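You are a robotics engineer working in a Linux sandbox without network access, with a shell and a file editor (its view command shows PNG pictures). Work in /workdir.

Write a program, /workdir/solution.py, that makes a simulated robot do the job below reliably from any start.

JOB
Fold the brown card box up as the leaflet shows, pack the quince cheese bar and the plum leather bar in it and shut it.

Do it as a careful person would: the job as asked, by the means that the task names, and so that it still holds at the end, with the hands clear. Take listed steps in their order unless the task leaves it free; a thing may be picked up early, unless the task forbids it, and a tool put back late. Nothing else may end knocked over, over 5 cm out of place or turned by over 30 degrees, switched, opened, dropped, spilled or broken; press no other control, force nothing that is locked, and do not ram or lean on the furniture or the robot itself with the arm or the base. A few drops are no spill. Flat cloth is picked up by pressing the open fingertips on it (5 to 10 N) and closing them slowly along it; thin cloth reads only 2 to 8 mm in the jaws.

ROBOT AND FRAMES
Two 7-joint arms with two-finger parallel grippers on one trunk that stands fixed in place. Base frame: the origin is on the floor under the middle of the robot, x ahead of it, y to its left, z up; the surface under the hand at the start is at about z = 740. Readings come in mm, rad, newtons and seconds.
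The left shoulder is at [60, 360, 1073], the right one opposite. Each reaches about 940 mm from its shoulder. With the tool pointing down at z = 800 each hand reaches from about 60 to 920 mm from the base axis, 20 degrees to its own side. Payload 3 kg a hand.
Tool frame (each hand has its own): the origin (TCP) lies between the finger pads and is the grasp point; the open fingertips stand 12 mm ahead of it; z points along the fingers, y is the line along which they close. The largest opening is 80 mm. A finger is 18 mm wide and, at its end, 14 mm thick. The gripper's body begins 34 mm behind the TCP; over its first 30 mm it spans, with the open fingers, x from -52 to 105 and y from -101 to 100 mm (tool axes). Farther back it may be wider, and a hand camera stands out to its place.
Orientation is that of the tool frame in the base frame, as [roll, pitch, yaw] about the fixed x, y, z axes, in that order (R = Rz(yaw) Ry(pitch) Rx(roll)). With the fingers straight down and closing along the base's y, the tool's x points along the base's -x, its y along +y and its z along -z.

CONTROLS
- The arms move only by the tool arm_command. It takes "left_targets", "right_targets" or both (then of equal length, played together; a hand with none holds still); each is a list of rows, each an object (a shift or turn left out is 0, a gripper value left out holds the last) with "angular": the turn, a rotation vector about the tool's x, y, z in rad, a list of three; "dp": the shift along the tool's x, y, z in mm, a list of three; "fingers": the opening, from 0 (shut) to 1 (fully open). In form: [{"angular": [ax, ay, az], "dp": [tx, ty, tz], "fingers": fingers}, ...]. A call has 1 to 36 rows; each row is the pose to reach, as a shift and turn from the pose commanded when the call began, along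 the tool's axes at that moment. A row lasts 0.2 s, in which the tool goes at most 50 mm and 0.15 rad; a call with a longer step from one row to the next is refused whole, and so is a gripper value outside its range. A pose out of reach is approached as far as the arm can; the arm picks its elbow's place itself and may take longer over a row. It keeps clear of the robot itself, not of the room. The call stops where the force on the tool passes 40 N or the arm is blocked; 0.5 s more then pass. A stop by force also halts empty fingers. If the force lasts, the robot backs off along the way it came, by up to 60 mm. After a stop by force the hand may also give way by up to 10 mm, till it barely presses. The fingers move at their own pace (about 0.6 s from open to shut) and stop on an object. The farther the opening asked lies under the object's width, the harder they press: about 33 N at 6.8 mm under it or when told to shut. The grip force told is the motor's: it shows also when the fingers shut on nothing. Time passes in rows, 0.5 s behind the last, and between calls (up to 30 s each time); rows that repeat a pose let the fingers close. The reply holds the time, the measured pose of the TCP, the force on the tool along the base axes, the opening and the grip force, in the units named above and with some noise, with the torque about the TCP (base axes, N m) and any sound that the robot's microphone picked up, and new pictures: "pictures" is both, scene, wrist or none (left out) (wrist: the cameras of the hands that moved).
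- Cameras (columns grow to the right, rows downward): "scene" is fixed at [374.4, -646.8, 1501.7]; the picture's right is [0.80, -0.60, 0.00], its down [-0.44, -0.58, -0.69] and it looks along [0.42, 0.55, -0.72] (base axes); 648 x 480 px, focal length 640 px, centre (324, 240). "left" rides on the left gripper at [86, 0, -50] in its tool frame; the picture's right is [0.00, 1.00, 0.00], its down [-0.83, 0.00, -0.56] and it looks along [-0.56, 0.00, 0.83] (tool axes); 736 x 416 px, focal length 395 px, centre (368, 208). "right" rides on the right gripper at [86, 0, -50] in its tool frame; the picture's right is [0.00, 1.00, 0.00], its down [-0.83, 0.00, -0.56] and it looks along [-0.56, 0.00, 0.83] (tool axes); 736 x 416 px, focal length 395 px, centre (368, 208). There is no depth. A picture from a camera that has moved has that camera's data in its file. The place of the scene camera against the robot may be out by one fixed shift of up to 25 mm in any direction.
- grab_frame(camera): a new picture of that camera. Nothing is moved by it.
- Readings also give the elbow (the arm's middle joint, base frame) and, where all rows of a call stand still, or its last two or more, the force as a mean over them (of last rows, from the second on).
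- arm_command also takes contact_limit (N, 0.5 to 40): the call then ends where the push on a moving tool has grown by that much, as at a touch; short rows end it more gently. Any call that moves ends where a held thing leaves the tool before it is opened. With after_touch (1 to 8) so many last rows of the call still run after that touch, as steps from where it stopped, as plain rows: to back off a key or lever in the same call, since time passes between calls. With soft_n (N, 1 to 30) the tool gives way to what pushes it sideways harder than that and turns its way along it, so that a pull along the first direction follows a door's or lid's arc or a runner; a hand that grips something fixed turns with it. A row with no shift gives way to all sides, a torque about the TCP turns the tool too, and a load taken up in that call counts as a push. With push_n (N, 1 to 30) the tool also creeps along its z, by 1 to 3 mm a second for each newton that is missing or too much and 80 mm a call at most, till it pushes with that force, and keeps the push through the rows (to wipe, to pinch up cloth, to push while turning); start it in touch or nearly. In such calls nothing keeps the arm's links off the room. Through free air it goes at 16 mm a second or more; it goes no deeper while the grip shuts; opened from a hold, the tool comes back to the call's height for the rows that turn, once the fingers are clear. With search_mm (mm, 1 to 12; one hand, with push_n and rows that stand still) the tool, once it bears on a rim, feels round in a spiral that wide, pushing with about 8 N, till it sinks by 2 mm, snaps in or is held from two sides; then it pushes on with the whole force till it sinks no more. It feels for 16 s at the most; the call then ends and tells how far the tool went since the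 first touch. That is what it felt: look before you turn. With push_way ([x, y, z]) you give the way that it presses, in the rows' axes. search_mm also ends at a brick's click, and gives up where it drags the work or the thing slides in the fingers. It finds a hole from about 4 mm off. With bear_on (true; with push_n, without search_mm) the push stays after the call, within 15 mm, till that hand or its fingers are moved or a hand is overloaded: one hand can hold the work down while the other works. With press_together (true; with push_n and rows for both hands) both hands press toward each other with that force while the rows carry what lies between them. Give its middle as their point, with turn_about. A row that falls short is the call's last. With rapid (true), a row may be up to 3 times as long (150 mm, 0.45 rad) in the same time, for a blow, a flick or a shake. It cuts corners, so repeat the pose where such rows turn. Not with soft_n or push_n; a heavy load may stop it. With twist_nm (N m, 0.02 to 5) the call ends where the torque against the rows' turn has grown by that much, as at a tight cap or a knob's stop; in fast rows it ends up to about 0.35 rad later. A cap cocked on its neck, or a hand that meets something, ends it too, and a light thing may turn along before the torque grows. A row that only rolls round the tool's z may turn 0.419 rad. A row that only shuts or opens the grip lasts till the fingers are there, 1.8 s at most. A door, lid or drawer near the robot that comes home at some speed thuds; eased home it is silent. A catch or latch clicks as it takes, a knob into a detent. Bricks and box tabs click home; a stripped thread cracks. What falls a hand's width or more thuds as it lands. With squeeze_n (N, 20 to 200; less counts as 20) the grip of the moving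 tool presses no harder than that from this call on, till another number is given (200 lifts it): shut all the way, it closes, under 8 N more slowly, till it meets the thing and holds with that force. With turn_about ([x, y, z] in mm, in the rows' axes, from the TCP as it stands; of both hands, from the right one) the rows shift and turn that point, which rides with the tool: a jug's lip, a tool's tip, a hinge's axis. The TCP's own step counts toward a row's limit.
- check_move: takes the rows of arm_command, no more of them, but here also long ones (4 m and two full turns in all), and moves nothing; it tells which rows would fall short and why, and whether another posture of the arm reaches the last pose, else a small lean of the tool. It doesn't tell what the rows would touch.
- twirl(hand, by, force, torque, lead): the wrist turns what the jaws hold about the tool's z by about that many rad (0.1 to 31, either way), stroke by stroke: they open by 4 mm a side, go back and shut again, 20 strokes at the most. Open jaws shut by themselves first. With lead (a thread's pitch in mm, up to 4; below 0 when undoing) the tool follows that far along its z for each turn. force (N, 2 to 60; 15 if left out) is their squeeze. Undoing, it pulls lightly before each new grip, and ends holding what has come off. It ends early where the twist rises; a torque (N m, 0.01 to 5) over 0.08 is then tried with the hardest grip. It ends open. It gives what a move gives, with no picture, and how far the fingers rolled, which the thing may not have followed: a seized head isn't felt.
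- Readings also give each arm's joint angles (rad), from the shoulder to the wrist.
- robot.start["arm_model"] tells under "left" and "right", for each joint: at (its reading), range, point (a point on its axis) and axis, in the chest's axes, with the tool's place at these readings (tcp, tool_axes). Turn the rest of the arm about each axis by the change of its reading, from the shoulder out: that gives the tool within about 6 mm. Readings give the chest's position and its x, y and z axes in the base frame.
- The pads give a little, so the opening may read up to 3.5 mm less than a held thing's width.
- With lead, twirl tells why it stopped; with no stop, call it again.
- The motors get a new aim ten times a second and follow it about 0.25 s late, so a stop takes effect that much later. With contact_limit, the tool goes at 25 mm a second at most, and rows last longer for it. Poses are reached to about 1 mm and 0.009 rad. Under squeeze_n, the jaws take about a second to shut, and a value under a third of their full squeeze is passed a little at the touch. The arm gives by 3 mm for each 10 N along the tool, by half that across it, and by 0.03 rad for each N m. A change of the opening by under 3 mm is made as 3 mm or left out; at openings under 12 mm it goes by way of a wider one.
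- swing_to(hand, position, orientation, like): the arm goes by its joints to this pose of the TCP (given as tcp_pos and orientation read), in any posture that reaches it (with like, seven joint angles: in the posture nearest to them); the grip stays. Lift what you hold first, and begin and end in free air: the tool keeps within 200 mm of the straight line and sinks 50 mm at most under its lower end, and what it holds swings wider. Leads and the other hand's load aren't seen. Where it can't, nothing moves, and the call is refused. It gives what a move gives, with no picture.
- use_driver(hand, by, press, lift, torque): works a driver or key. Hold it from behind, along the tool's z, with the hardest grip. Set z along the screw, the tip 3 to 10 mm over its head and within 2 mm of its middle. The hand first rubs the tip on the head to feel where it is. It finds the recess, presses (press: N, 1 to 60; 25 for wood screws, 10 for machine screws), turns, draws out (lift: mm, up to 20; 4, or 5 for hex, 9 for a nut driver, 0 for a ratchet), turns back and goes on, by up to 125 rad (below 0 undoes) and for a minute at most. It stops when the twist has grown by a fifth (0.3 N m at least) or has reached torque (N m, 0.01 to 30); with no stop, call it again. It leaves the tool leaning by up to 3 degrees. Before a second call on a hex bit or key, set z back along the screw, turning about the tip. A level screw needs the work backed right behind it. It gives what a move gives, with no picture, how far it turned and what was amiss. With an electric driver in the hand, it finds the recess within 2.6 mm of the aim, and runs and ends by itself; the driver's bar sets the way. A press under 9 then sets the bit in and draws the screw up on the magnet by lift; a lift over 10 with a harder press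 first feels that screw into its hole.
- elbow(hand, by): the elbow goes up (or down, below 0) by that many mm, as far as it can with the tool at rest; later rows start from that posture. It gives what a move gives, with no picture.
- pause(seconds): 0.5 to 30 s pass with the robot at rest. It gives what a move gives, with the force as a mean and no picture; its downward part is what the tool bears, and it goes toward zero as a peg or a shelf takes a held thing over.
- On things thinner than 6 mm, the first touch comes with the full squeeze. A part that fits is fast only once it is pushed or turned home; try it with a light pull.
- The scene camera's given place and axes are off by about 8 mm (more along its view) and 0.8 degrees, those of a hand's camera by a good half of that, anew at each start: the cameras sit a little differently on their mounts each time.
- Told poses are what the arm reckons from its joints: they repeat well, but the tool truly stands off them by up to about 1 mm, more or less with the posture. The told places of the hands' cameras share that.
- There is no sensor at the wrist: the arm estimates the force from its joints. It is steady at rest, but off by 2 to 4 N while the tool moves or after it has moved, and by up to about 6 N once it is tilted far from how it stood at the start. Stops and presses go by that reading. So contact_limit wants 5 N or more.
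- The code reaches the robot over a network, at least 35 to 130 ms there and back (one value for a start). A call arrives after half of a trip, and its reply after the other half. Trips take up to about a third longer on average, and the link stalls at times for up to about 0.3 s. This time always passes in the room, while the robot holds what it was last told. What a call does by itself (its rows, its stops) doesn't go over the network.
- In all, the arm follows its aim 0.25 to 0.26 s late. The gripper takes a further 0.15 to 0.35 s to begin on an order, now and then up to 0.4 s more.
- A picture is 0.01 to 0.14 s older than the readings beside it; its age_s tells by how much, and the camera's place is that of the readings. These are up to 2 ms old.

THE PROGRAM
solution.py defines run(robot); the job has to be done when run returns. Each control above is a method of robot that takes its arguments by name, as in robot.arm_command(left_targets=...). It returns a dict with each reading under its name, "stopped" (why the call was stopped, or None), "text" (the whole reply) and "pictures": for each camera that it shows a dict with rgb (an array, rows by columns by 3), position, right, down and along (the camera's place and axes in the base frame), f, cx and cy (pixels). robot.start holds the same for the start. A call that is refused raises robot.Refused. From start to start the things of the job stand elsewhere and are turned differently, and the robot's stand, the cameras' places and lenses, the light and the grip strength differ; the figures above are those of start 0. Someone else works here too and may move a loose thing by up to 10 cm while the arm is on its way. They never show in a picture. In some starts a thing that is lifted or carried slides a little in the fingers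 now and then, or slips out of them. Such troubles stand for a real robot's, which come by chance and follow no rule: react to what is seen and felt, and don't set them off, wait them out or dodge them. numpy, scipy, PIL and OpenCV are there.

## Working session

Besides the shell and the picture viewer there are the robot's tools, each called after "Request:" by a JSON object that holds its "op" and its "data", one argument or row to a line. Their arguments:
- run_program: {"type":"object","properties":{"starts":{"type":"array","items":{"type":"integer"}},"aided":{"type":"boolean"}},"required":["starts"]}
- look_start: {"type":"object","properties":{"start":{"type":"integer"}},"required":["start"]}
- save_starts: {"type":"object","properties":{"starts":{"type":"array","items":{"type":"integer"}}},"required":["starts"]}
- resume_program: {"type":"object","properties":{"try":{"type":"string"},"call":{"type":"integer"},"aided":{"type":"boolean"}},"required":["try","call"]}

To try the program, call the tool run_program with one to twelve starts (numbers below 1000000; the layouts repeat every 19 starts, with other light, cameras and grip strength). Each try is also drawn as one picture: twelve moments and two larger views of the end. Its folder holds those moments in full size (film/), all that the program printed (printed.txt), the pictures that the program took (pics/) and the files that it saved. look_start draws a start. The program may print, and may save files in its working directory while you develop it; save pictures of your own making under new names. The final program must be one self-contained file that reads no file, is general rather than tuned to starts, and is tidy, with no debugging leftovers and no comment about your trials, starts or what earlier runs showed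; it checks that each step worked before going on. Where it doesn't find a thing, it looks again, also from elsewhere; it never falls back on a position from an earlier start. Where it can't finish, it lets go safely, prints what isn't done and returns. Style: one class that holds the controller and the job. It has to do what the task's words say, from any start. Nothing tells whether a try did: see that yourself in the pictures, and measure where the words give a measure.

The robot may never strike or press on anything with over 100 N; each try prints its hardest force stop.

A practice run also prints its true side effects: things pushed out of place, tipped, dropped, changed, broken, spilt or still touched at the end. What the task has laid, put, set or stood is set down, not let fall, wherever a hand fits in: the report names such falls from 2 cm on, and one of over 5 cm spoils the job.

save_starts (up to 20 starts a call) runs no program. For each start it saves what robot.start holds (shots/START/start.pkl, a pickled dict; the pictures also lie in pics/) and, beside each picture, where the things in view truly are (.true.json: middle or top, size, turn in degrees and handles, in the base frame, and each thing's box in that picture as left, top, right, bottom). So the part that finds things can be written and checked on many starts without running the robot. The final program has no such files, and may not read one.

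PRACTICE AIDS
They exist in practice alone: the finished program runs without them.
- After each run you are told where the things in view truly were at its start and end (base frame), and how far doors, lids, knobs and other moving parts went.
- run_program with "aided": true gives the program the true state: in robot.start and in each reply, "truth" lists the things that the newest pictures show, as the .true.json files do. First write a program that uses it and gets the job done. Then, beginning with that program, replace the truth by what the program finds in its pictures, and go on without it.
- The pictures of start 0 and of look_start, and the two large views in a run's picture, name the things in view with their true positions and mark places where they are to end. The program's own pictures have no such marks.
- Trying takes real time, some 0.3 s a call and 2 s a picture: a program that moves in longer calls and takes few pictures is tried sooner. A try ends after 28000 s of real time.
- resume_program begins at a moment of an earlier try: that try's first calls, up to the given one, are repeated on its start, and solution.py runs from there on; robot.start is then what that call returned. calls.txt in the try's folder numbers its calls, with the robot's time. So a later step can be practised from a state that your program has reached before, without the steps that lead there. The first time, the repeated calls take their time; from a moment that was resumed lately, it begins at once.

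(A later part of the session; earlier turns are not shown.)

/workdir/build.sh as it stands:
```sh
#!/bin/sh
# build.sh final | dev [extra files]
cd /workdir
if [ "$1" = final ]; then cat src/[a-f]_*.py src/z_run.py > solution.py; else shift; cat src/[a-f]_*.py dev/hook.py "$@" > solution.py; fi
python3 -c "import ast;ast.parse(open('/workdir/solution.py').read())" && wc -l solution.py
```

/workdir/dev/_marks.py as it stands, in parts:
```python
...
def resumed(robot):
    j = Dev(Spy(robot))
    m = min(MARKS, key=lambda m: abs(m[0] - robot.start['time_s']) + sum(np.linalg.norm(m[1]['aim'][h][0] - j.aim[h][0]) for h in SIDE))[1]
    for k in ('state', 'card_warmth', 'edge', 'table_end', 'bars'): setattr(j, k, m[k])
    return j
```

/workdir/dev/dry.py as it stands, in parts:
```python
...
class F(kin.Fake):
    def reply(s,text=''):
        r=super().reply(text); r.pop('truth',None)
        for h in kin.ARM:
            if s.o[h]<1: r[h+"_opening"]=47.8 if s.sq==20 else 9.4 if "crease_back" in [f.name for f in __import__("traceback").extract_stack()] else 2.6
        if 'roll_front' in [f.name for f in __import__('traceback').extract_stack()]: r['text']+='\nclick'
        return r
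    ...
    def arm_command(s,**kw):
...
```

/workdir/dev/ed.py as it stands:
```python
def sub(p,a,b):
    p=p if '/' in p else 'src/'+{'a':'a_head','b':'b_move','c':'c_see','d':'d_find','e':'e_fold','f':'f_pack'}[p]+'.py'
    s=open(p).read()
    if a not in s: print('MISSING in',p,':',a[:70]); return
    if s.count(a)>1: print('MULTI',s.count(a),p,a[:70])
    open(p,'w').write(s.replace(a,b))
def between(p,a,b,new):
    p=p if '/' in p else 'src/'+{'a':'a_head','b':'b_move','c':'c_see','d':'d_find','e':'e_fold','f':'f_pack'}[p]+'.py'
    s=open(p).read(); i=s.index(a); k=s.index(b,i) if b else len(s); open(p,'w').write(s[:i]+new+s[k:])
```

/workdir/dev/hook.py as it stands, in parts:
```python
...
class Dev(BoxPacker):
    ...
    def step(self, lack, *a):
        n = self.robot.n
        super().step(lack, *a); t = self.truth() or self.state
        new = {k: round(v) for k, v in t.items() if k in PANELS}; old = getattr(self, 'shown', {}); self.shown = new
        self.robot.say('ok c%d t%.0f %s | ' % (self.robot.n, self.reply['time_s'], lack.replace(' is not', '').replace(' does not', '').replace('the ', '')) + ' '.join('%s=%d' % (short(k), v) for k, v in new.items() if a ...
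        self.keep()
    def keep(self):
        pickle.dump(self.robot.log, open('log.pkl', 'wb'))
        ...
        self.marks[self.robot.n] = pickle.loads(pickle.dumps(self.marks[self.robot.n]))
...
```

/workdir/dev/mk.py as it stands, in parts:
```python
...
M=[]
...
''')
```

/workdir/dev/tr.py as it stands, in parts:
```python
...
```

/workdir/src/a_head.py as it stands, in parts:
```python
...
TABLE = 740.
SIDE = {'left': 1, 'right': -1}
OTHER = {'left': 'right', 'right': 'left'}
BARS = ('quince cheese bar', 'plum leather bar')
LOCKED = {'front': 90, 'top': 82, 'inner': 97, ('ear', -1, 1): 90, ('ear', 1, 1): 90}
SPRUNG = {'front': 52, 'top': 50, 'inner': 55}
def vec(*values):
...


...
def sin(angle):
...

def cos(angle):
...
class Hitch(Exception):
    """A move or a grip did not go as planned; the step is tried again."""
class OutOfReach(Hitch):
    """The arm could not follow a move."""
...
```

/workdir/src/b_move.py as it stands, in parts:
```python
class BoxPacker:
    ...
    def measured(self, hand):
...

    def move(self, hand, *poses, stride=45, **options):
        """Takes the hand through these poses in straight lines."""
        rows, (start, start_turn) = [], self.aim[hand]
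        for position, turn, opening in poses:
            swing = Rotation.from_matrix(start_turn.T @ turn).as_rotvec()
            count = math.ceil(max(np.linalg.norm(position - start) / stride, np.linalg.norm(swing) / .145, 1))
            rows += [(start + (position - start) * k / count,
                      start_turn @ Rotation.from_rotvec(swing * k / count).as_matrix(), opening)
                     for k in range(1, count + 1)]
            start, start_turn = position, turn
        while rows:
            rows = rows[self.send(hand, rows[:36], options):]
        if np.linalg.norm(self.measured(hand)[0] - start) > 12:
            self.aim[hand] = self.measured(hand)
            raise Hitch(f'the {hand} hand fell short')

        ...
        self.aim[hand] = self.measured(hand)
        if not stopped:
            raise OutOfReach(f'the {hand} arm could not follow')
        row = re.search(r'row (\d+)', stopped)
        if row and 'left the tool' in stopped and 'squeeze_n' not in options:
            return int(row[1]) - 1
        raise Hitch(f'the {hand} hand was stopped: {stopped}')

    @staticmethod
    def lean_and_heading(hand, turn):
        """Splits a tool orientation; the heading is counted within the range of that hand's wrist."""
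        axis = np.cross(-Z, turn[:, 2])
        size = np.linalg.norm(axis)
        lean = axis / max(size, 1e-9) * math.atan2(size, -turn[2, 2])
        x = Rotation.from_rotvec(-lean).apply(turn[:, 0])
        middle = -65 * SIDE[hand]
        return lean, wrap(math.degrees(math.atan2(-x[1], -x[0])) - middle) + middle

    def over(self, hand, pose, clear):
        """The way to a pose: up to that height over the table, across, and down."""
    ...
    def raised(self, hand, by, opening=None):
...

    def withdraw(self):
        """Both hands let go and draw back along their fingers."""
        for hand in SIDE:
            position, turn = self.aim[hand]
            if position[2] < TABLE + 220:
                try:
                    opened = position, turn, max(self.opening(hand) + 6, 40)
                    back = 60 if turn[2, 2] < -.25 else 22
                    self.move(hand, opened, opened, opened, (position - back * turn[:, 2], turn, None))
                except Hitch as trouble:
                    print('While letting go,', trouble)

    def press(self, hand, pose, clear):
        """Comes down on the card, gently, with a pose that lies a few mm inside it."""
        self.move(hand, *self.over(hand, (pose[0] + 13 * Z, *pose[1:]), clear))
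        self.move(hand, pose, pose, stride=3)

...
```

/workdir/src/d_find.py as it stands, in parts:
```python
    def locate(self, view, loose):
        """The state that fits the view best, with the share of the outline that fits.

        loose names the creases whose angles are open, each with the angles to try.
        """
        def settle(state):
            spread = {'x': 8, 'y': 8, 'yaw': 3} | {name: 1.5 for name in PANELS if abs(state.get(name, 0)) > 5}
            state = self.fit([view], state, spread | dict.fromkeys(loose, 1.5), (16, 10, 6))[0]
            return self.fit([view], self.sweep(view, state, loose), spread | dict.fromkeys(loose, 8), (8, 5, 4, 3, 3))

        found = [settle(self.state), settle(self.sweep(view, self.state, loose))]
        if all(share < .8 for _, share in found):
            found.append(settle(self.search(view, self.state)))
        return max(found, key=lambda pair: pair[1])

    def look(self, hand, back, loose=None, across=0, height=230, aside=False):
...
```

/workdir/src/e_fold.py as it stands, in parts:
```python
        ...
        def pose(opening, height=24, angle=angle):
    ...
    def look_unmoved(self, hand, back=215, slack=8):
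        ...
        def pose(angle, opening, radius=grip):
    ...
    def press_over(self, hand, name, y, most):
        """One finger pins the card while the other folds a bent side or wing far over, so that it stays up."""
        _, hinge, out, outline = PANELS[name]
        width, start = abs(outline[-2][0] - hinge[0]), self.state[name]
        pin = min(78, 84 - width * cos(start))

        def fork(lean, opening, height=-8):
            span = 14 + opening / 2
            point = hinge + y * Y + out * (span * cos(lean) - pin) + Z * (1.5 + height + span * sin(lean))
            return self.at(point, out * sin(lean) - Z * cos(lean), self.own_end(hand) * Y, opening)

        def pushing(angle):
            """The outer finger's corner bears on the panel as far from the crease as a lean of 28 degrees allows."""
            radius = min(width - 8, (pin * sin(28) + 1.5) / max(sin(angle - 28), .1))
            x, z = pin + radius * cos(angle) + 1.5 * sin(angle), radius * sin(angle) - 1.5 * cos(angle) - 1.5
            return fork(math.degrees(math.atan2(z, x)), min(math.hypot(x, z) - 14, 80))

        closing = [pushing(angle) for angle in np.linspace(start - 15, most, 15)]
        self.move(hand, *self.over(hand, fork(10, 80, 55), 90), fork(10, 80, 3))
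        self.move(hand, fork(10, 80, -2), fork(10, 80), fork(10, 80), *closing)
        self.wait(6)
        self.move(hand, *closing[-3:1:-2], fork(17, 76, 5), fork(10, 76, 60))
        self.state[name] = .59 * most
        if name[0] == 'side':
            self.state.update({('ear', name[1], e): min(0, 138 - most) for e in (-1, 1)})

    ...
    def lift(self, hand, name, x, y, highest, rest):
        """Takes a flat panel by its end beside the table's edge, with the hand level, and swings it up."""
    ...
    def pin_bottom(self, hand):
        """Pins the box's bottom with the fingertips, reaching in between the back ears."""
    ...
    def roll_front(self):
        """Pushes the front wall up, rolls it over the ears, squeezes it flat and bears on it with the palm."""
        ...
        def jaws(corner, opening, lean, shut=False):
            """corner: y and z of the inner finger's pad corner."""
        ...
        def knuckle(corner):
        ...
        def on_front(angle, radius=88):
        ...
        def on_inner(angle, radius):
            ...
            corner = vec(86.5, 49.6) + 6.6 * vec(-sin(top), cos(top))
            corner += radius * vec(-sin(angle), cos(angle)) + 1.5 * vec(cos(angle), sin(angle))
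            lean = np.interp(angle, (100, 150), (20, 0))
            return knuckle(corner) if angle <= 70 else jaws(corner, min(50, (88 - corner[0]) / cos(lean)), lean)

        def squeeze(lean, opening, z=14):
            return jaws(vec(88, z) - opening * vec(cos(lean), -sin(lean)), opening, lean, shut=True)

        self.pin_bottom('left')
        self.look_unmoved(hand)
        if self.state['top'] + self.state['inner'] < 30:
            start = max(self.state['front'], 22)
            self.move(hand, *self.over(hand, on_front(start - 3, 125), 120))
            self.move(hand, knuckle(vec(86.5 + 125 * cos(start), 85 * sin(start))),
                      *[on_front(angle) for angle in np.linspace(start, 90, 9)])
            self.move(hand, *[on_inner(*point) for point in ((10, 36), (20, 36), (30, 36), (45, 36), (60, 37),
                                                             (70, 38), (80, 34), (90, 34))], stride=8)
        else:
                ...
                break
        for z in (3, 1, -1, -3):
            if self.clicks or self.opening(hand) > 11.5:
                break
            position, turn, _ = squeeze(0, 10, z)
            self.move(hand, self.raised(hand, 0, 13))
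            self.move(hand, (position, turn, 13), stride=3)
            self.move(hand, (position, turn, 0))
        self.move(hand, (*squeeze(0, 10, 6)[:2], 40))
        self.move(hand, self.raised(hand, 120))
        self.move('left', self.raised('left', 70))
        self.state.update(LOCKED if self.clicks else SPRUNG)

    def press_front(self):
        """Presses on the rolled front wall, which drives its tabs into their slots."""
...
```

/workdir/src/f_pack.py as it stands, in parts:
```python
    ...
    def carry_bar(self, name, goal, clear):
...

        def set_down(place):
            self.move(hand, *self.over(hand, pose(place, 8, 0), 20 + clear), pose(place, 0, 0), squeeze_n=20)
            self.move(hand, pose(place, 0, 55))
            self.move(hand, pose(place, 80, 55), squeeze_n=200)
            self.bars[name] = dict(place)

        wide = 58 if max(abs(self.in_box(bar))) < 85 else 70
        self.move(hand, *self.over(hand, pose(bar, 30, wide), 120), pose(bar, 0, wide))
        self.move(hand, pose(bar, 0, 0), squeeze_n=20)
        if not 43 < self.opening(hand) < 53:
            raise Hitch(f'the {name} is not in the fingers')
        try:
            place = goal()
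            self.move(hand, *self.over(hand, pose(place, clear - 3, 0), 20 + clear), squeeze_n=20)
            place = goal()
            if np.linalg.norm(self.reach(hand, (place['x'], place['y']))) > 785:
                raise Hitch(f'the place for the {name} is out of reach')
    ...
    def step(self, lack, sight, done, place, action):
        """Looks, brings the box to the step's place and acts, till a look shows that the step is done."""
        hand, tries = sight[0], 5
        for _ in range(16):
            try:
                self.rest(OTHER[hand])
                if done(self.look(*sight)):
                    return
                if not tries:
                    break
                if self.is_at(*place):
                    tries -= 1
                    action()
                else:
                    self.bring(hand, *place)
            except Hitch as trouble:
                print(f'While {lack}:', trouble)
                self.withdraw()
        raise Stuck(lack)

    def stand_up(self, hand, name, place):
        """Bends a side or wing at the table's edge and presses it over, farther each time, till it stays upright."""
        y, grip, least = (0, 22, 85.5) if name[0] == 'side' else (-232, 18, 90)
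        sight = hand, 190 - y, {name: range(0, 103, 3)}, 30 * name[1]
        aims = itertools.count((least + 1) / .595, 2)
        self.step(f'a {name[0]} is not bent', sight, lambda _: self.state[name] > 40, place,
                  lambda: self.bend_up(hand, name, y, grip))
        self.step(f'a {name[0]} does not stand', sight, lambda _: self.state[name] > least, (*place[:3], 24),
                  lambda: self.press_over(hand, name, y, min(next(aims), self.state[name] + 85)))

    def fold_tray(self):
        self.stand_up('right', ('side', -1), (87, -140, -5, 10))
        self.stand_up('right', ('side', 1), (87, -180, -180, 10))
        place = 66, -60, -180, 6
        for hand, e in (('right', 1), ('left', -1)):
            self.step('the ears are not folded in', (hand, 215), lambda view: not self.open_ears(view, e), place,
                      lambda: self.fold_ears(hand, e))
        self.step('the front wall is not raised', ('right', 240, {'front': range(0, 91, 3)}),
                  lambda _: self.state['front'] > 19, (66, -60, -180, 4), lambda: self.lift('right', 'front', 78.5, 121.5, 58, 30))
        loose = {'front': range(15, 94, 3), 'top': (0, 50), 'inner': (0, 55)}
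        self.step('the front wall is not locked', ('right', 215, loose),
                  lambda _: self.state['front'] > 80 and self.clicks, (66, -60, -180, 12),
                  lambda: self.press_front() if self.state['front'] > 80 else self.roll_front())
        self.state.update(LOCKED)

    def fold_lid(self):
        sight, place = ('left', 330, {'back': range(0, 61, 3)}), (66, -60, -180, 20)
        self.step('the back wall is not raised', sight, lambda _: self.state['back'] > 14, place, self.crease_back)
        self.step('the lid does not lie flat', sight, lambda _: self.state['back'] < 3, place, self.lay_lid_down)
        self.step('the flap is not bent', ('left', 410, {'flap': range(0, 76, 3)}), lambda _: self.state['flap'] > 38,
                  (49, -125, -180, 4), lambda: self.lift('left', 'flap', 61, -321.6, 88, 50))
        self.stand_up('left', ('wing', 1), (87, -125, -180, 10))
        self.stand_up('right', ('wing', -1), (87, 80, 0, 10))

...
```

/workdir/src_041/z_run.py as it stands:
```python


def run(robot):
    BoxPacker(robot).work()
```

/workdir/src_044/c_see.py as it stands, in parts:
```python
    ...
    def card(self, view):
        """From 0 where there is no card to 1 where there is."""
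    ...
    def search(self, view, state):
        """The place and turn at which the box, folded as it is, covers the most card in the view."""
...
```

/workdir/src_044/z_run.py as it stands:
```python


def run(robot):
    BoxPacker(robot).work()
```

View /workdir/pics/a.png

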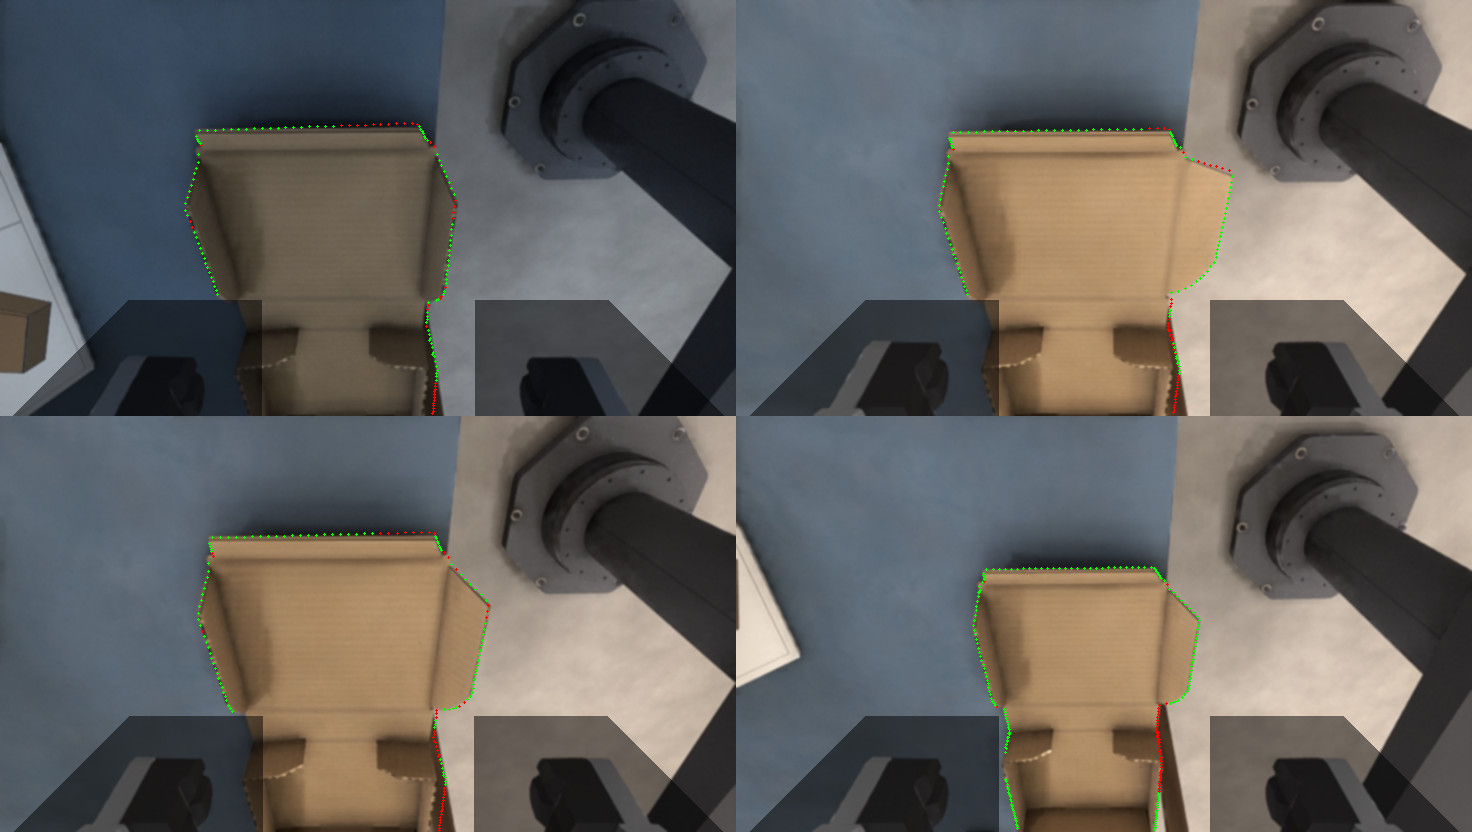

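```bash
cd /workdir && python3 dev/tr.py 045_7 189 232 | cut -c1-170
```

```text
look 189 r t411 sh0.96 (70 -51 179.9) front=52 top=36 inner=42 err x1.1 y-0.7 yaw-0.1 front0.9 top-13.9 inner15.5 BAD
c190 t414 l[592,78,970] o79.9 F[0,-2,-1] q0.3/-0.1/0.9 
look 191 l t414 sh0.93 (68 -49 179.7)  err x-0.7 y1.0 yaw-0.3
c192 t416 l[591,29,766] o20.3 F[1,-1,0] q0.4/0.1/0.3 
c193 t418 l[594,30,760] o20.3 F[1,2,14] q0.4/0.1/0.3 e--=65.7 s-=86.4 e-+=84.4 e+-=66.4 front=50.8 s+=88.9 e++=86.3
look 194 r t418 sh0.96 (70 -50 179.8)  err x1.1 y-0.4 yaw-0.2
c195 t423 r[591,-152,798] o59.8 F[0,0,0] q0.0/1.2/0.7 e--=64.7 s-=87.3 e-+=85.1 e+-=65.7 front=50.6 s+=89.7 e++=87.0 box=591,-50,741,0
c196 t425 r[592,-130,796] o48.4 F[-2,-6,0] q-0.0/1.1/0.6 s-=87.6 e-+=88.4 e+-=65.6 front=77.4 s+=89.9 top=41.4 inner=24.7 e++=88.9
!! 197 stopped in row 7 (right hand): the held thing left the tool; the commanded pose is now the measured one
c197 t428 r[592,-122,765] o33.3 F[1,0,-1] q-0.3/0.4/0.5 e--=81.0 s-=90.9 e-+=88.6 e+-=80.1 front=63.7 s+=90.7 top=67.2 inner=38.7 e++=88.5 box=591,-36,742,0
c198 t429 r[592,-123,765] o33.2 F[1,0,-2] q-0.3/0.4/0.5 s-=91.0 e+-=79.9 front=63.1 top=67.6 e++=88.4
c199 t430 r[592,-131,765] o23.7 F[1,-5,-1] q-0.3/0.4/0.5 e--=82.4 s-=90.4 back=2.3 e-+=87.0 e+-=81.2 front=42.4 s+=90.8 top=45.9 inner=78.9 e++=87.4 box=591,-32,745,0
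c200 t431 r[592,-131,765] o23.7 F[2,-4,-2] q-0.3/0.4/0.5 s-=90.5 back=2.5 e-+=87.1 front=42.1 s+=90.7 top=46.2 inner=78.8 e++=87.3
c201 t432 r[592,-132,766] o23.7 F[0,-5,-2] q-0.2/0.5/0.5 s-=90.4 back=3.3 e-+=86.4 front=35.7 top=50.1 inner=75.9 e++=86.9 box=591,-32,746,0
c202 t433 r[592,-134,767] o23.5 F[1,-5,-4] q-0.2/0.6/0.4 s-=90.2 back=4.0 e-+=85.5 front=30.4 s+=90.8 top=51.0 inner=75.7 e++=86.6 box=591,-32,747,0
c203 t434 r[592,-135,768] o23.4 F[-1,-4,-4] q-0.1/0.6/0.4 s-=89.9 back=4.6 e-+=84.3 front=25.9 s+=90.9 top=50.9 inner=75.8 e++=86.4 box=591,-33,748,0
c204 t435 r[593,-135,767] o23.4 F[2,-4,0] q-0.2/0.5/0.4 s-=89.5 back=3.9 e-+=85.6 front=32.0 s+=90.5 top=50.7 inner=76.0 e++=86.2 box=592,-34,747,0
c205 t436 r[593,-134,767] o23.2 F[1,-4,-1] q-0.3/0.4/0.5 s-=89.7 back=3.3 e-+=98.0 front=38.3 s+=90.3 top=49.8 inner=76.7 e++=96.3 box=592,-34,746,0
c206 t436 r[593,-132,766] o23.2 F[1,-10,0] q-0.3/0.4/0.5 back=3.2 e-+=100.4 front=38.8 top=49.6 inner=76.9 e++=98.9 box=592,-32,746,0
c207 t437 r[593,-133,766] o23.2 F[1,-8,-4] q-0.2/0.5/0.5 e--=82.5 s-=89.6 back=3.4 e-+=87.7 front=34.9 s+=90.4 top=49.4 inner=77.1 e++=86.3 box=592,-32,747,0
c208 t438 r[593,-134,767] o23.2 F[4,-5,-3] q-0.2/0.5/0.4 e--=82.6 s-=89.5 back=4.0 e-+=84.5 front=30.5 top=49.3 inner=77.2 e++=86.0 box=592,-33,747,0
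c209 t439 r[592,-135,767] o23.2 F[0,-5,-4] q-0.1/0.6/0.4 e--=82.7 back=4.4 e-+=83.8 front=26.1 s+=90.5 top=49.1 inner=77.4 e++=85.5 box=592,-33,748,0
c210 t440 r[592,-135,767] o23.2 F[2,-4,-3] q-0.2/0.5/0.4 e--=83.2 s-=89.4 back=3.8 e-+=85.5 front=32.1 s+=90.0 top=49.0 inner=77.5 e++=85.4 box=591,-33,747,0
c211 t440 r[592,-133,767] o23.2 F[4,-3,-1] q-0.3/0.4/0.5 e--=83.1 s-=89.5 back=3.4 e-+=95.9 front=38.6 s+=89.9 top=48.2 inner=78.2 e++=94.8
c212 t442 r[592,-134,759] o40.2 F[1,0,3] q-0.3/0.4/0.5 e--=79.3 s-=90.4 e-+=86.9 e+-=79.8 front=41.2 s+=90.4 top=62.5 inner=61.6 e++=87.0 box=591,-34,741,0 back=0
c213 t443 r[593,-135,879] o40.2 F[0,-2,-1] q-0.4/0.2/0.7 e--=78.8 s-=90.6 e-+=87.5 e+-=79.1 front=46.8 s+=90.5 top=49.8 inner=44.2 e++=87.4 box=592,-34,741,0
c214 t444 l[592,31,828] o20.3 F[0,0,0] q0.5/0.1/0.4 e--=78.7 s-=86.7 e-+=83.9 e+-=78.9 s+=85.4 e++=83.8 box=591,-34,742,0
c215 t447 l[602,421,1006] o79.9 F[1,0,0] q0.3/-0.0/0.9 
c216 t451 r[593,-180,970] o79.9 F[0,-1,0] q-0.3/0.1/0.8 
look 217 r t451 sh0.96 (71 -36 -180.0) front=49 top=44 inner=50 err x1.7 y-2.0 yaw0.0 front2.1 top-5.8 inner5.7
c218 t454 l[594,93,969] o79.9 F[1,-1,1] q0.5/-0.2/0.9 
look 219 l t454 sh0.92 (70 -33 179.8)  err x0.5 y1.3 yaw-0.2
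c220 t457 l[592,45,767] o20.4 F[2,0,0] q0.5/-0.0/0.3 
c221 t458 l[593,46,758] o20.2 F[0,0,12] q0.5/-0.0/0.3 e--=78.8 s+=86.2 box=591,-34,741,0
c222 t460 r[591,-162,970] o79.9 F[-1,-2,-3] q-0.3/0.1/0.9 e--=78.9 s-=86.8 s+=86.3
look 223 r t460 sh1.00 (71 -35 179.9)  err x2.3 y-0.8 yaw-0.1
c224 t465 r[592,-136,798] o60.1 F[0,2,-2] q-0.2/1.3/0.8 e--=79.0 e-+=84.0 e+-=79.1 s+=86.5 box=592,-34,741,0
c225 t466 r[594,-118,798] o51.7 F[-2,-11,6] q-0.2/1.2/0.6 e--=79.3 s-=86.7 e-+=86.8 e+-=79.4 front=65.9 top=36.7 inner=55.8 e++=86.7 box=592,-32,741,0
c226 t468 r[594,-105,769] o37.2 F[2,0,3] q-0.5/0.6/0.6 s-=89.5 e-+=89.2 e+-=79.6 front=84.3 s+=89.5 top=16.6 inner=117.7 e++=89.2 box=593,-32,741,0
c227 t469 r[593,-109,766] o34.2 F[1,5,-2] q-0.5/0.6/0.6 e-+=89.4 front=86.9 top=7.5 inner=130.0 e++=89.4 box=591,-36,741,0
c228 t470 r[592,-110,765] o33.2 F[1,5,-2] q-0.5/0.6/0.6 s-=89.6 front=87.4 s+=89.6 top=8.8 inner=130.6 box=591,-37,742,0
!! 229 stopped in row 1 (left hand): the force on the tool passed its limit at 40 N (the readings are from after the stop); the commanded pose is now the measured one
c229 t471 r[592,-114,764] o9.2 F[0,-2,1] q-0.5/0.6/0.6 e--=80.6 s-=89.4 e-+=89.9 e+-=80.8 front=90.5 s+=89.3 top=59.7 inner=119.8 e++=89.9 box=592,-31,743,0
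c230 t478 l[594,65,815] o40.5 F[1,-2,-2] q0.6/-0.0/0.4 e--=66.9 s-=87.8 back=-2.1 e-+=90.0 e+-=67.1 s+=87.8 top=60.2 inner=119.2 e++=90.0 box=591,-28,748,0
c231 t479 r[592,-115,825] o41.2 F[1,-1,-3] q-0.5/0.6/0.6 e--=67.0 back=-1.8 e-+=89.0 e+-=67.3 front=84.0 top=46.5 inner=85.9 e++=89.0 box=590,-47,794,0
c232 t483 l[599,420,1005] o79.9 F[1,-2,0] q0.5/-0.0/0.9 front=83.8 top=46.2 box=591,-47,794,0
```

```bash
cd /workdir && cp -r src src_045 && cat > /tmp/e1.py <<'EOF'
exec(open('dev/ed.py').read())
between('b','    def move(self, hand, *poses','    @staticmethod\n    def lean_and_heading','''    def move(self, hand, *poses, stride=45, jolts=0, **options):
        """Takes the hand through these poses in straight lines, going on after so many jolts of snapping card."""
        rows, (start, start_turn) = [], self.aim[hand]
        for position, turn, opening in poses:
            swing = Rotation.from_matrix(start_turn.T @ turn).as_rotvec()
            count = math.ceil(max(np.linalg.norm(position - start) / stride, np.linalg.norm(swing) / .145, 1))
            rows += [(start + (position - start) * k / count,
                      start_turn @ Rotation.from_rotvec(swing * k / count).as_matrix(), opening)
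                     for k in range(1, count + 1)]
            start, start_turn = position, turn
        for first in range(0, len(rows), 36):
            if stopped := self.send(hand, rows[first:first + 36], options):
                row = re.search(r'row (\\d+)', stopped)
                jolts -= 'left the tool' not in stopped
                if jolts < 0 or not row or 'squeeze_n' in options:
                    raise Hitch(f'the {hand} hand was stopped: {stopped}')
                return self.move(hand, *rows[min(first + int(row[1]), len(rows)) - 1:], stride=stride, jolts=jolts, **options)
        if np.linalg.norm(self.measured(hand)[0] - start) > 12:
            self.aim[hand] = self.measured(hand)
            raise Hitch(f'the {hand} hand fell short')

    def send(self, hand, rows, options):
        """One call of the arm; tells why it was stopped. A stop makes both hands slack, so the other bears on again."""
        start, start_turn = self.aim[hand]
        targets = [{'dp': (start_turn.T @ (position - start)).tolist(),
                    'angular': Rotation.from_matrix(start_turn.T @ turn).as_rotvec().tolist(),
                    **({} if opening is None else {'fingers': min(max(opening / 80, 0), 1)})}
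                   for position, turn, opening in rows]
        try:
            self.reply = self.robot.arm_command(**{hand + '_targets': targets}, **options)
        except self.robot.Refused as refusal:
            raise Hitch(f'a move of the {hand} hand was refused: {refusal}')
        self.clicks += self.reply['text'].count('click')
        stopped, other = self.reply['stopped'], OTHER[hand]
        if stopped:
            bearing, self.aim = self.aim[other], {each: self.measured(each) for each in SIDE}
            if 2 < math.dist(bearing[0], self.aim[other][0]) < 8:
                self.move(other, (*bearing, None), stride=3)
        elif 'out of reach' in self.reply['text']:
            self.aim[hand] = self.measured(hand)
            raise OutOfReach(f'the {hand} arm could not follow')
        else:
            self.aim[hand] = rows[-1][:2]
        return stopped

''')
between('b','    def withdraw(self):','    def press(self','''    def withdraw(self, first='left'):
        """One hand after the other lets go and draws back along its fingers."""
        for hand in (first, OTHER[first]):
            position, turn = self.aim[hand]
            if position[2] < TABLE + 220:
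                try:
                    if self.reply[hand + '_finger_force'] > 3:
                        self.move(hand, *[(position, turn, max(self.opening(hand) + 6, 40))] * 3)
                    self.move(hand, (position - (60 if turn[2, 2] < -.25 else 22) * turn[:, 2], turn, None))
                except Hitch as trouble:
                    print('While letting go,', trouble)

''')
sub('f',"""                print(f'While {lack}:', trouble)
                self.withdraw()""","""                print(f'While {lack}:', trouble)
                self.withdraw(hand)""")
sub('f',"""        y, grip, least = (0, 22, 85.5) if name[0] == 'side' else (-232, 18, 90)
        sight = hand, 190 - y, {name: range(0, 103, 3)}, 30 * name[1]
        aims = itertools.count((least + 1) / .595, 2)
""","""        y, grip, least, first_aim = (0, 22, 86.3, 148) if name[0] == 'side' else (-232, 18, 90, 153)
        sight = hand, 190 - y, {name: range(0, 103, 3)}, 30 * name[1]
        aims = itertools.count(first_aim, 2)
""")
sub('e',"min(0, 138 - most)","min(0, 136 - most)")
sub('a',"LOCKED = {'front': 90, 'top': 82, 'inner': 97, ('ear', -1, 1): 90, ('ear', 1, 1): 90}",
 "LOCKED = {'front': 90, 'top': 82, 'inner': 97, ('ear', -1, 1): 90, ('ear', 1, 1): 90, ('side', -1): 89, ('side', 1): 90}")
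sub('d',"abs(state.get(name, 0)) > 5}","abs(state.get(name, 0)) > 2}")
sub('d',"""        return max(found, key=lambda pair: pair[1])
""","""        state, share = max(found, key=lambda pair: pair[1])
        return self.state | {key: state[key] for key in ('x', 'y', 'yaw', *loose)}, share
""")
sub('f',"""lambda: self.lift('left', 'flap', 61, -321.6, 88, 50))
""","""lambda: self.lift('left', 'flap', 61, -321.6, 88, 50))
        self.state.update(back=3.7, lid=-1)
""")
sub('f',"'top': (0, 50), 'inner': (0, 55)}","'top': (0, 50), 'inner': (0, 28, 55)}")
# guarded descent on the bars
sub('f',"""        self.move(hand, *self.over(hand, pose(bar, 30, wide), 120), pose(bar, 0, wide))
""","""        self.move(hand, *self.over(hand, pose(bar, 22, wide), 120))
        self.move(hand, pose(bar, 0, wide), stride=4, contact_limit=8)
""")
# the roll
between('e',"        self.pin_bottom('left')\n","        self.move(hand, (*squeeze(0, 10, 6)","""        def straddle(angle, opening, out=0):
            \"\"\"The outer finger's pad corner on the front wall, the inner finger over what has been rolled before.\"\"\"
            corner = vec(86.5, 1.5) + 42 * vec(cos(angle), sin(angle)) + 1.5 * vec(sin(angle), -cos(angle))
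            return jaws(corner + out * vec(sin(40), cos(40)) - opening * vec(cos(40), -sin(40)), opening, 40)

        def follow(*poses, stride=8):
            self.move(hand, *poses, stride=stride, jolts=2)

        self.pin_bottom('left')
        self.look_unmoved(hand)
        start = max(self.state['front'], 22)
        if self.state['top'] + self.state['inner'] < 55:
            self.move(hand, *self.over(hand, on_front(start - 3, 125), 120))
            self.move(hand, knuckle(vec(86.5 + 125 * cos(start), 85 * sin(start))),
                      *[on_front(angle) for angle in np.linspace(start, 90, 9)])
            follow(*[on_inner(*point) for point in ((10, 36), (20, 36), (30, 36), (45, 36), (60, 37), (70, 38),
                                                    (80, 34), (90, 34))])
        else:
            start = max(start - 10, 38)
            self.move(hand, *self.over(hand, straddle(start, 80, 50), 130), straddle(start, 80))
            follow(*[straddle(angle, 80) for angle in np.linspace(start, 90, 7)])
            follow(*[straddle(90, opening) for opening in (72, 64, 56, 48, 48)])
        for stage in (((100, 35), (110, 37), (120, 39), (130, 42), (140, 44), (148, 44)), ((157, 40), (165, 38))):
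            follow(*[on_inner(*point) for point in stage])
        for lean, opening in ((0, 18), (4, 16), (8, 14), (12, 12), (6, 11), (0, 10)) * 2:
            follow(squeeze(lean, opening), stride=45)
            if lean == 0 and self.opening(hand) < 10.5:
                break
        for z in (3, 1, -1, -3):
            if self.clicks or self.opening(hand) > 11.5:
                break
            position, turn, _ = squeeze(0, 10, z)
            self.move(hand, self.raised(hand, 0, 13))
            self.move(hand, (position, turn, 13), stride=3)
            self.move(hand, (position, turn, 0))
""")
EOF
python3 /tmp/e1.py && ./build.sh dev && sed -n 1,30p dev/dry.py | cut -c1-200
```

```text
1178 solution.py
"""dry run: kinematic fake + synthetic pictures drawn from the controller's own belief"""
import sys, os, json, numpy as np, cv2, time
sys.path.insert(0,'/workdir/dev'); import kin
os.makedirs('/tmp/dry',exist_ok=True); os.chdir('/tmp/dry')
G={}; exec(compile(open('/workdir/solution.py').read(),'solution.py','exec'),G); globals().update({k:v for k,v in G.items() if not k.startswith('__')})
start=int(sys.argv[1]); E=float(sys.argv[2]); END=430
class F(kin.Fake):
    def reply(s,text=''):
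        r=super().reply(text); r.pop('truth',None)
        for h in kin.ARM:
            if s.o[h]<1: r[h+"_opening"]=47.8 if s.sq==20 else 9.4 if "crease_back" in [f.name for f in __import__("traceback").extract_stack()] else 2.6
        if 'roll_front' in [f.name for f in __import__('traceback').extract_stack()]: r['text']+='\nclick'
        return r
    sq=200
    def arm_command(s,**kw):
        s.sq=kw.get('squeeze_n',s.sq)
        for h in kin.ARM:
            last=np.zeros(3); lr=kin.Rot.identity()
            for w in kw.get(h+'_targets',[]):
                d=np.array(w['dp']); r=kin.Rot.from_rotvec(w['angular'])
                assert np.linalg.norm(d-last)<=50 and (lr.inv()*r).magnitude()<=.15,(w,last)
                last,lr=d,r
        import io,contextlib,traceback
        b=io.StringIO()
        with contextlib.redirect_stdout(b): r=super().arm_command(**kw)
        if b.getvalue(): print(b.getvalue().rstrip(),'<',' '.join(f.name for f in traceback.extract_stack()[-8:-4]))
        return r
    def grab_frame(s,camera):
        p,R=s.pose[camera]; j=s.job
        shot=dict(position=p+R@vec(86,0,-50),right=R@Y,down=R@vec(-.8275,0,-.5615),along=R@vec(-.5615,0,.8275),f=395.,cx=368.,cy=208.,hand=camera)
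```

```bash
cd /workdir && timeout 550 python3 dev/dry.py 0 520 2>&1 | tail -12 | cut -c1-200; cat /tmp/dry/loud.txt | tail -5 | cut -c1-150
```

```text
   [fake call 185]  left LIMIT j7 [0.4, 0.46, 0.07, 2.1, -0.05, 0.59, 2.07] < fold_lid step step lay_lid_down
   [fake call 186]  left LIMIT j7 [0.37, 0.63, 0.05, 2.09, -0.07, 0.42, 2.04] < fold_lid step step lay_lid_down
   [fake call 187]  left LIMIT j7 [0.38, 0.64, 0.05, 2.09, -0.07, 0.41, 2.04] < fold_lid step step lay_lid_down
   [fake call 188]  left LIMIT j7 [0.36, 0.35, 0.07, 2.14, -0.04, 0.66, 2.02] < fold_lid step step lay_lid_down
   [fake call 220]  left SHORT 65 0.39 < step step <lambda> bend_up
   [fake call 221]  left SHORT 50 0.30 left LIMIT j6 [1.34, 0.73, -0.97, 2.11, -2.07, -0.45, 1.21] < step step <lambda> bend_up
   [fake call 222]  left SHORT 68 0.40 left LIMIT j6 [1.05, 0.49, -0.84, 1.97, -2.62, -0.55, 1.71] < step step look hover
   [fake call 245]  right SHORT 22 0.12 right LIMIT j6 [2.02, 1.54, -0.8, 2.53, 0.67, -0.49, -0.27] < step step <lambda> bend_up
   [fake call 246]  right SHORT 22 0.12 right LIMIT j6 [2.02, 1.54, -0.8, 2.53, 0.67, -0.49, -0.27] < step <lambda> bend_up pinch
   [fake call 247]  right SHORT 19 0.11 < step step <lambda> bend_up
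The box is folded, packed and shut.
robot s 683.8 calls 327 cpu 29.854725874
ok c281 t575 box ready for packing | 
ok c298 t597 box ready for packing | 
  !! 315 swing right
  look 329 r t646 sh0.67 (89 190 0.1) 
ok c345 t680 box shut | back=88 flap=87 lid=89
```

```bash
cd /workdir && cat > dev/x2.py <<'EOF'
def run(robot):
    j = resumed(robot)
    if robot.start['time_s'] > 385: j.state.update(SPRUNG)
    try:
        loose = {'front': range(15, 94, 3), 'top': (0, 50), 'inner': (0, 28, 55)}
        j.step('the front wall is not locked', ('right', 215, loose),
                  lambda _: j.state['front'] > 80 and j.clicks, (66, -60, -180, 12),
                  lambda: j.press_front() if j.state['front'] > 80 else j.roll_front())
    except (Hitch, Stuck) as e: print(e)
    finally: j.keep()
EOF
python3 dev/mk.py 045_7:163 && ./build.sh dev dev/_marks.py dev/x2.py && sed -n '160,163p;176,179p;214,217p' runs/045_start7/calls.txt
```

```text
045_7:163 361.9
1196 solution.py
160 355.6 s arm_command
161 360.0 s arm_command
162 361.8 s arm_command
163 361.9 s grab_frame
176 391.0 s arm_command
177 394.4 s arm_command
178 398.2 s arm_command
179 398.3 s grab_frame
214 444.0 s arm_command
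215 447.4 s arm_command
216 451.0 s arm_command
217 451.1 s grab_frame
```

Request:
{"op": "resume_program", "data": {
  "try": "045_start7",
  "call": 162,
  "aided": true
}}

```text
start 7: the program ran to its end; ended at 402 s after 24 calls; force stops 0; side effects: none; picture: runs/046_start7/film.png
truly, at the start (base frame, mm): brown card box middle [701.0, -188.0, 741.0], turned -178.0 degrees; quince cheese bar middle [660.0, 140.0, 750.0], turned -129.0 degrees; brown card box inside top [701.0, -190.0, 743.0], turned -178.0 degrees; plum leather bar middle [881.0, 165.0, 750.0], turned 116.0 degrees; brown card box right back ear middle [590.0, -303.0, 741.0], turned to 0.0 degrees (shut 90.0, open 0.0); brown card box right side middle [585.0, -193.0, 741.0], turned to 0.0 degrees (shut 90.0, open 0.0); brown card box back wall middle [705.0, -299.0, 741.0], turned to -0.0 degrees (shut 90.0, open 0.0); brown card box right lid wing middle [604.0, -412.0, 741.0], turned to 0.0 degrees (shut 90.0, open 0.0); brown card box lid middle [710.0, -404.0, 741.0], turned to 0.0 degrees (shut 90.0, open 0.0); brown card box right front ear middle [581.0, -81.0, 741.0], turned to -0.0 degrees (shut 90.0, open 0.0); brown card box left back ear middle [821.0, -294.0, 741.0], turned to 0.0 degrees (shut 90.0, open 0.0); brown card box front wall middle [696.0, -78.0, 741.0], turned to -0.0 degrees (shut 90.0, open 0.0); brown card box left side middle [816.0, -184.0, 741.0], turned to 0.0 degrees (shut 90.0, open 0.0); brown card box left lid wing middle [815.0, -403.0, 741.0], turned to 0.0 degrees (shut 90.0, open 0.0); brown card box wall top middle [695.0, -50.0, 741.0], turned to -0.0 degrees (shut 90.0, open 0.0); brown card box lid flap middle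 [714.0, -505.0, 741.0], turned to 0.0 degrees (shut 90.0, open 0.0)
truly, at the end (base frame, mm): brown card box middle [591.0, -58.0, 741.0], turned 0.0 degrees; quince cheese bar middle [699.0, 326.0, 750.0], turned -90.0 degrees; brown card box inside top [591.0, -56.0, 743.0], turned 0.0 degrees; plum leather bar middle [785.0, 325.0, 750.0], turned 90.0 degrees; brown card box wall top middle [590.0, -141.0, 790.0], turned to 83.3 degrees (shut 90.0, open 0.0); brown card box front wall middle [590.0, -145.0, 766.0], turned to 89.4 degrees (shut 90.0, open 0.0); brown card box inner wall middle [590.0, -138.0, 767.0], turned to 95.8 degrees (shut 90.0, open 0.0); brown card box right front ear middle [653.0, -142.0, 766.0], turned to 89.6 degrees (shut 90.0, open 0.0); brown card box left front ear middle [528.0, -141.0, 766.0], turned to 89.6 degrees (shut 90.0, open 0.0); brown card box right side middle [683.0, -58.0, 766.0], turned to 88.8 degrees (shut 90.0, open 0.0); brown card box left side middle [499.0, -58.0, 766.0], turned to 88.8 degrees (shut 90.0, open 0.0); brown card box right back ear middle [656.0, 28.0, 766.0], turned to 83.7 degrees (shut 90.0, open 0.0); brown card box left back ear middle [526.0, 28.0, 766.0], turned to 84.0 degrees (shut 90.0, open 0.0); brown card box back wall middle [591.0, 53.0, 741.0], turned to -0.0 degrees (shut 90.0, open 0.0); brown card box lid middle [591.0, 158.0, 741.0], turned to 0.0 degrees (shut 90.0, open 0.0); brown card box right lid wing middle [697.0, 161.0, 742.0], turned to 0.3 degrees (shut 90.0, open 0.0)
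truly, parts that move: brown card box right back ear turns from 90 (shut) to 0 (open) degrees: 0 at the start, -25.6 to 146.9 on the way, 83.7 at the end; brown card box right side turns from 90 (shut) to 0 (open) degrees: 0 at the start, 0 to 145.3 on the way, 88.8 at the end; brown card box back wall turns from 90 (shut) to 0 (open) degrees: -0 at the start, -0.8 to 1.2 on the way, -0 at the end; brown card box right lid wing turns from 90 (shut) to 0 (open) degrees: 0 at the start, 0 to 0.3 on the way, 0.3 at the end; brown card box lid turns from 90 (shut) to 0 (open) degrees: 0 at the start, -0.1 to 0.7 on the way, 0 at the end; brown card box right front ear turns from 90 (shut) to 0 (open) degrees: -0 at the start, -25.6 to 147 on the way, 89.6 at the end; brown card box left back ear turns from 90 (shut) to 0 (open) degrees: 0 at the start, -22.6 to 147.4 on the way, 84 at the end; brown card box front wall turns from 90 (shut) to 0 (open) degrees: -0 at the start, -2.3 to 90.7 on the way, 89.4 at the end
```

Request:
{"op": "resume_program", "data": {
  "try": "045_start7",
  "call": 178,
  "aided": true
}}

```text
start 7: the program ran to its end; ended at 441 s after 26 calls; force stops 2, the hardest at 40 N; side effects: none; picture: runs/047_start7/film.png
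truly, at the start (base frame, mm): brown card box middle [701.0, -188.0, 741.0], turned -178.0 degrees; quince cheese bar middle [660.0, 140.0, 750.0], turned -129.0 degrees; brown card box inside top [701.0, -190.0, 743.0], turned -178.0 degrees; plum leather bar middle [881.0, 165.0, 750.0], turned 116.0 degrees; brown card box right back ear middle [590.0, -303.0, 741.0], turned to 0.0 degrees (shut 90.0, open 0.0); brown card box right side middle [585.0, -193.0, 741.0], turned to 0.0 degrees (shut 90.0, open 0.0); brown card box back wall middle [705.0, -299.0, 741.0], turned to -0.0 degrees (shut 90.0, open 0.0); brown card box right lid wing middle [604.0, -412.0, 741.0], turned to 0.0 degrees (shut 90.0, open 0.0); brown card box lid middle [710.0, -404.0, 741.0], turned to 0.0 degrees (shut 90.0, open 0.0); brown card box right front ear middle [581.0, -81.0, 741.0], turned to -0.0 degrees (shut 90.0, open 0.0); brown card box left back ear middle [821.0, -294.0, 741.0], turned to 0.0 degrees (shut 90.0, open 0.0); brown card box front wall middle [696.0, -78.0, 741.0], turned to -0.0 degrees (shut 90.0, open 0.0); brown card box left side middle [816.0, -184.0, 741.0], turned to 0.0 degrees (shut 90.0, open 0.0); brown card box left lid wing middle [815.0, -403.0, 741.0], turned to 0.0 degrees (shut 90.0, open 0.0); brown card box wall top middle [695.0, -50.0, 741.0], turned to -0.0 degrees (shut 90.0, open 0.0); brown card box lid flap middle [714.0, -505.0, 741.0], turned to 0.0 degrees (shut 90.0, open 0.0)
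truly, at the end (base frame, mm): brown card box middle [590.0, -50.0, 741.0], turned 0.0 degrees; quince cheese bar middle [699.0, 326.0, 750.0], turned -90.0 degrees; brown card box inside top [590.0, -48.0, 743.0], turned 0.0 degrees; plum leather bar middle [785.0, 325.0, 750.0], turned 90.0 degrees; brown card box wall top middle [590.0, -133.0, 790.0], turned to 82.9 degrees (shut 90.0, open 0.0); brown card box front wall middle [590.0, -137.0, 766.0], turned to 89.4 degrees (shut 90.0, open 0.0); brown card box inner wall middle [590.0, -130.0, 767.0], turned to 96.2 degrees (shut 90.0, open 0.0); brown card box right front ear middle [652.0, -133.0, 765.0], turned to 89.6 degrees (shut 90.0, open 0.0); brown card box left front ear middle [528.0, -133.0, 765.0], turned to 89.6 degrees (shut 90.0, open 0.0); brown card box right side middle [682.0, -50.0, 766.0], turned to 90.6 degrees (shut 90.0, open 0.0); brown card box left side middle [499.0, -49.0, 766.0], turned to 91.0 degrees (shut 90.0, open 0.0); brown card box lid flap middle [592.0, 267.0, 742.0], turned to 0.3 degrees (shut 90.0, open 0.0); brown card box right back ear middle [657.0, 43.0, 765.0], turned to 68.1 degrees (shut 90.0, open 0.0); brown card box left back ear middle [525.0, 44.0, 765.0], turned to 67.9 degrees (shut 90.0, open 0.0); brown card box back wall middle [591.0, 61.0, 741.0], turned to 0.0 degrees (shut 90.0, open 0.0); brown card box lid middle [591.0, 166.0, 741.0], turned to -0.0 degrees (shut 90.0, open 0.0)
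truly, parts that move: brown card box right back ear turns from 90 (shut) to 0 (open) degrees: 0 at the start, 0 to 83.7 on the way, 68.1 at the end; brown card box right side turns from 90 (shut) to 0 (open) degrees: 0 at the start, 0 to 90.6 on the way, 90.6 at the end; brown card box back wall turns from 90 (shut) to 0 (open) degrees: -0 at the start, -0 to 1.5 on the way, 0 at the end; brown card box right lid wing turns from 90 (shut) to 0 (open) degrees: 0 at the start, 0 to 0.3 on the way, 0.3 at the end; brown card box lid turns from 90 (shut) to 0 (open) degrees: 0 at the start, 0 to 0 on the way, -0 at the end; brown card box right front ear turns from 90 (shut) to 0 (open) degrees: -0 at the start, -0 to 98 on the way, 89.6 at the end; brown card box left back ear turns from 90 (shut) to 0 (open) degrees: 0 at the start, 0 to 84.5 on the way, 67.9 at the end; brown card box front wall turns from 90 (shut) to 0 (open) degrees: -0 at the start, -0 to 90.9 on the way, 89.4 at the end
```

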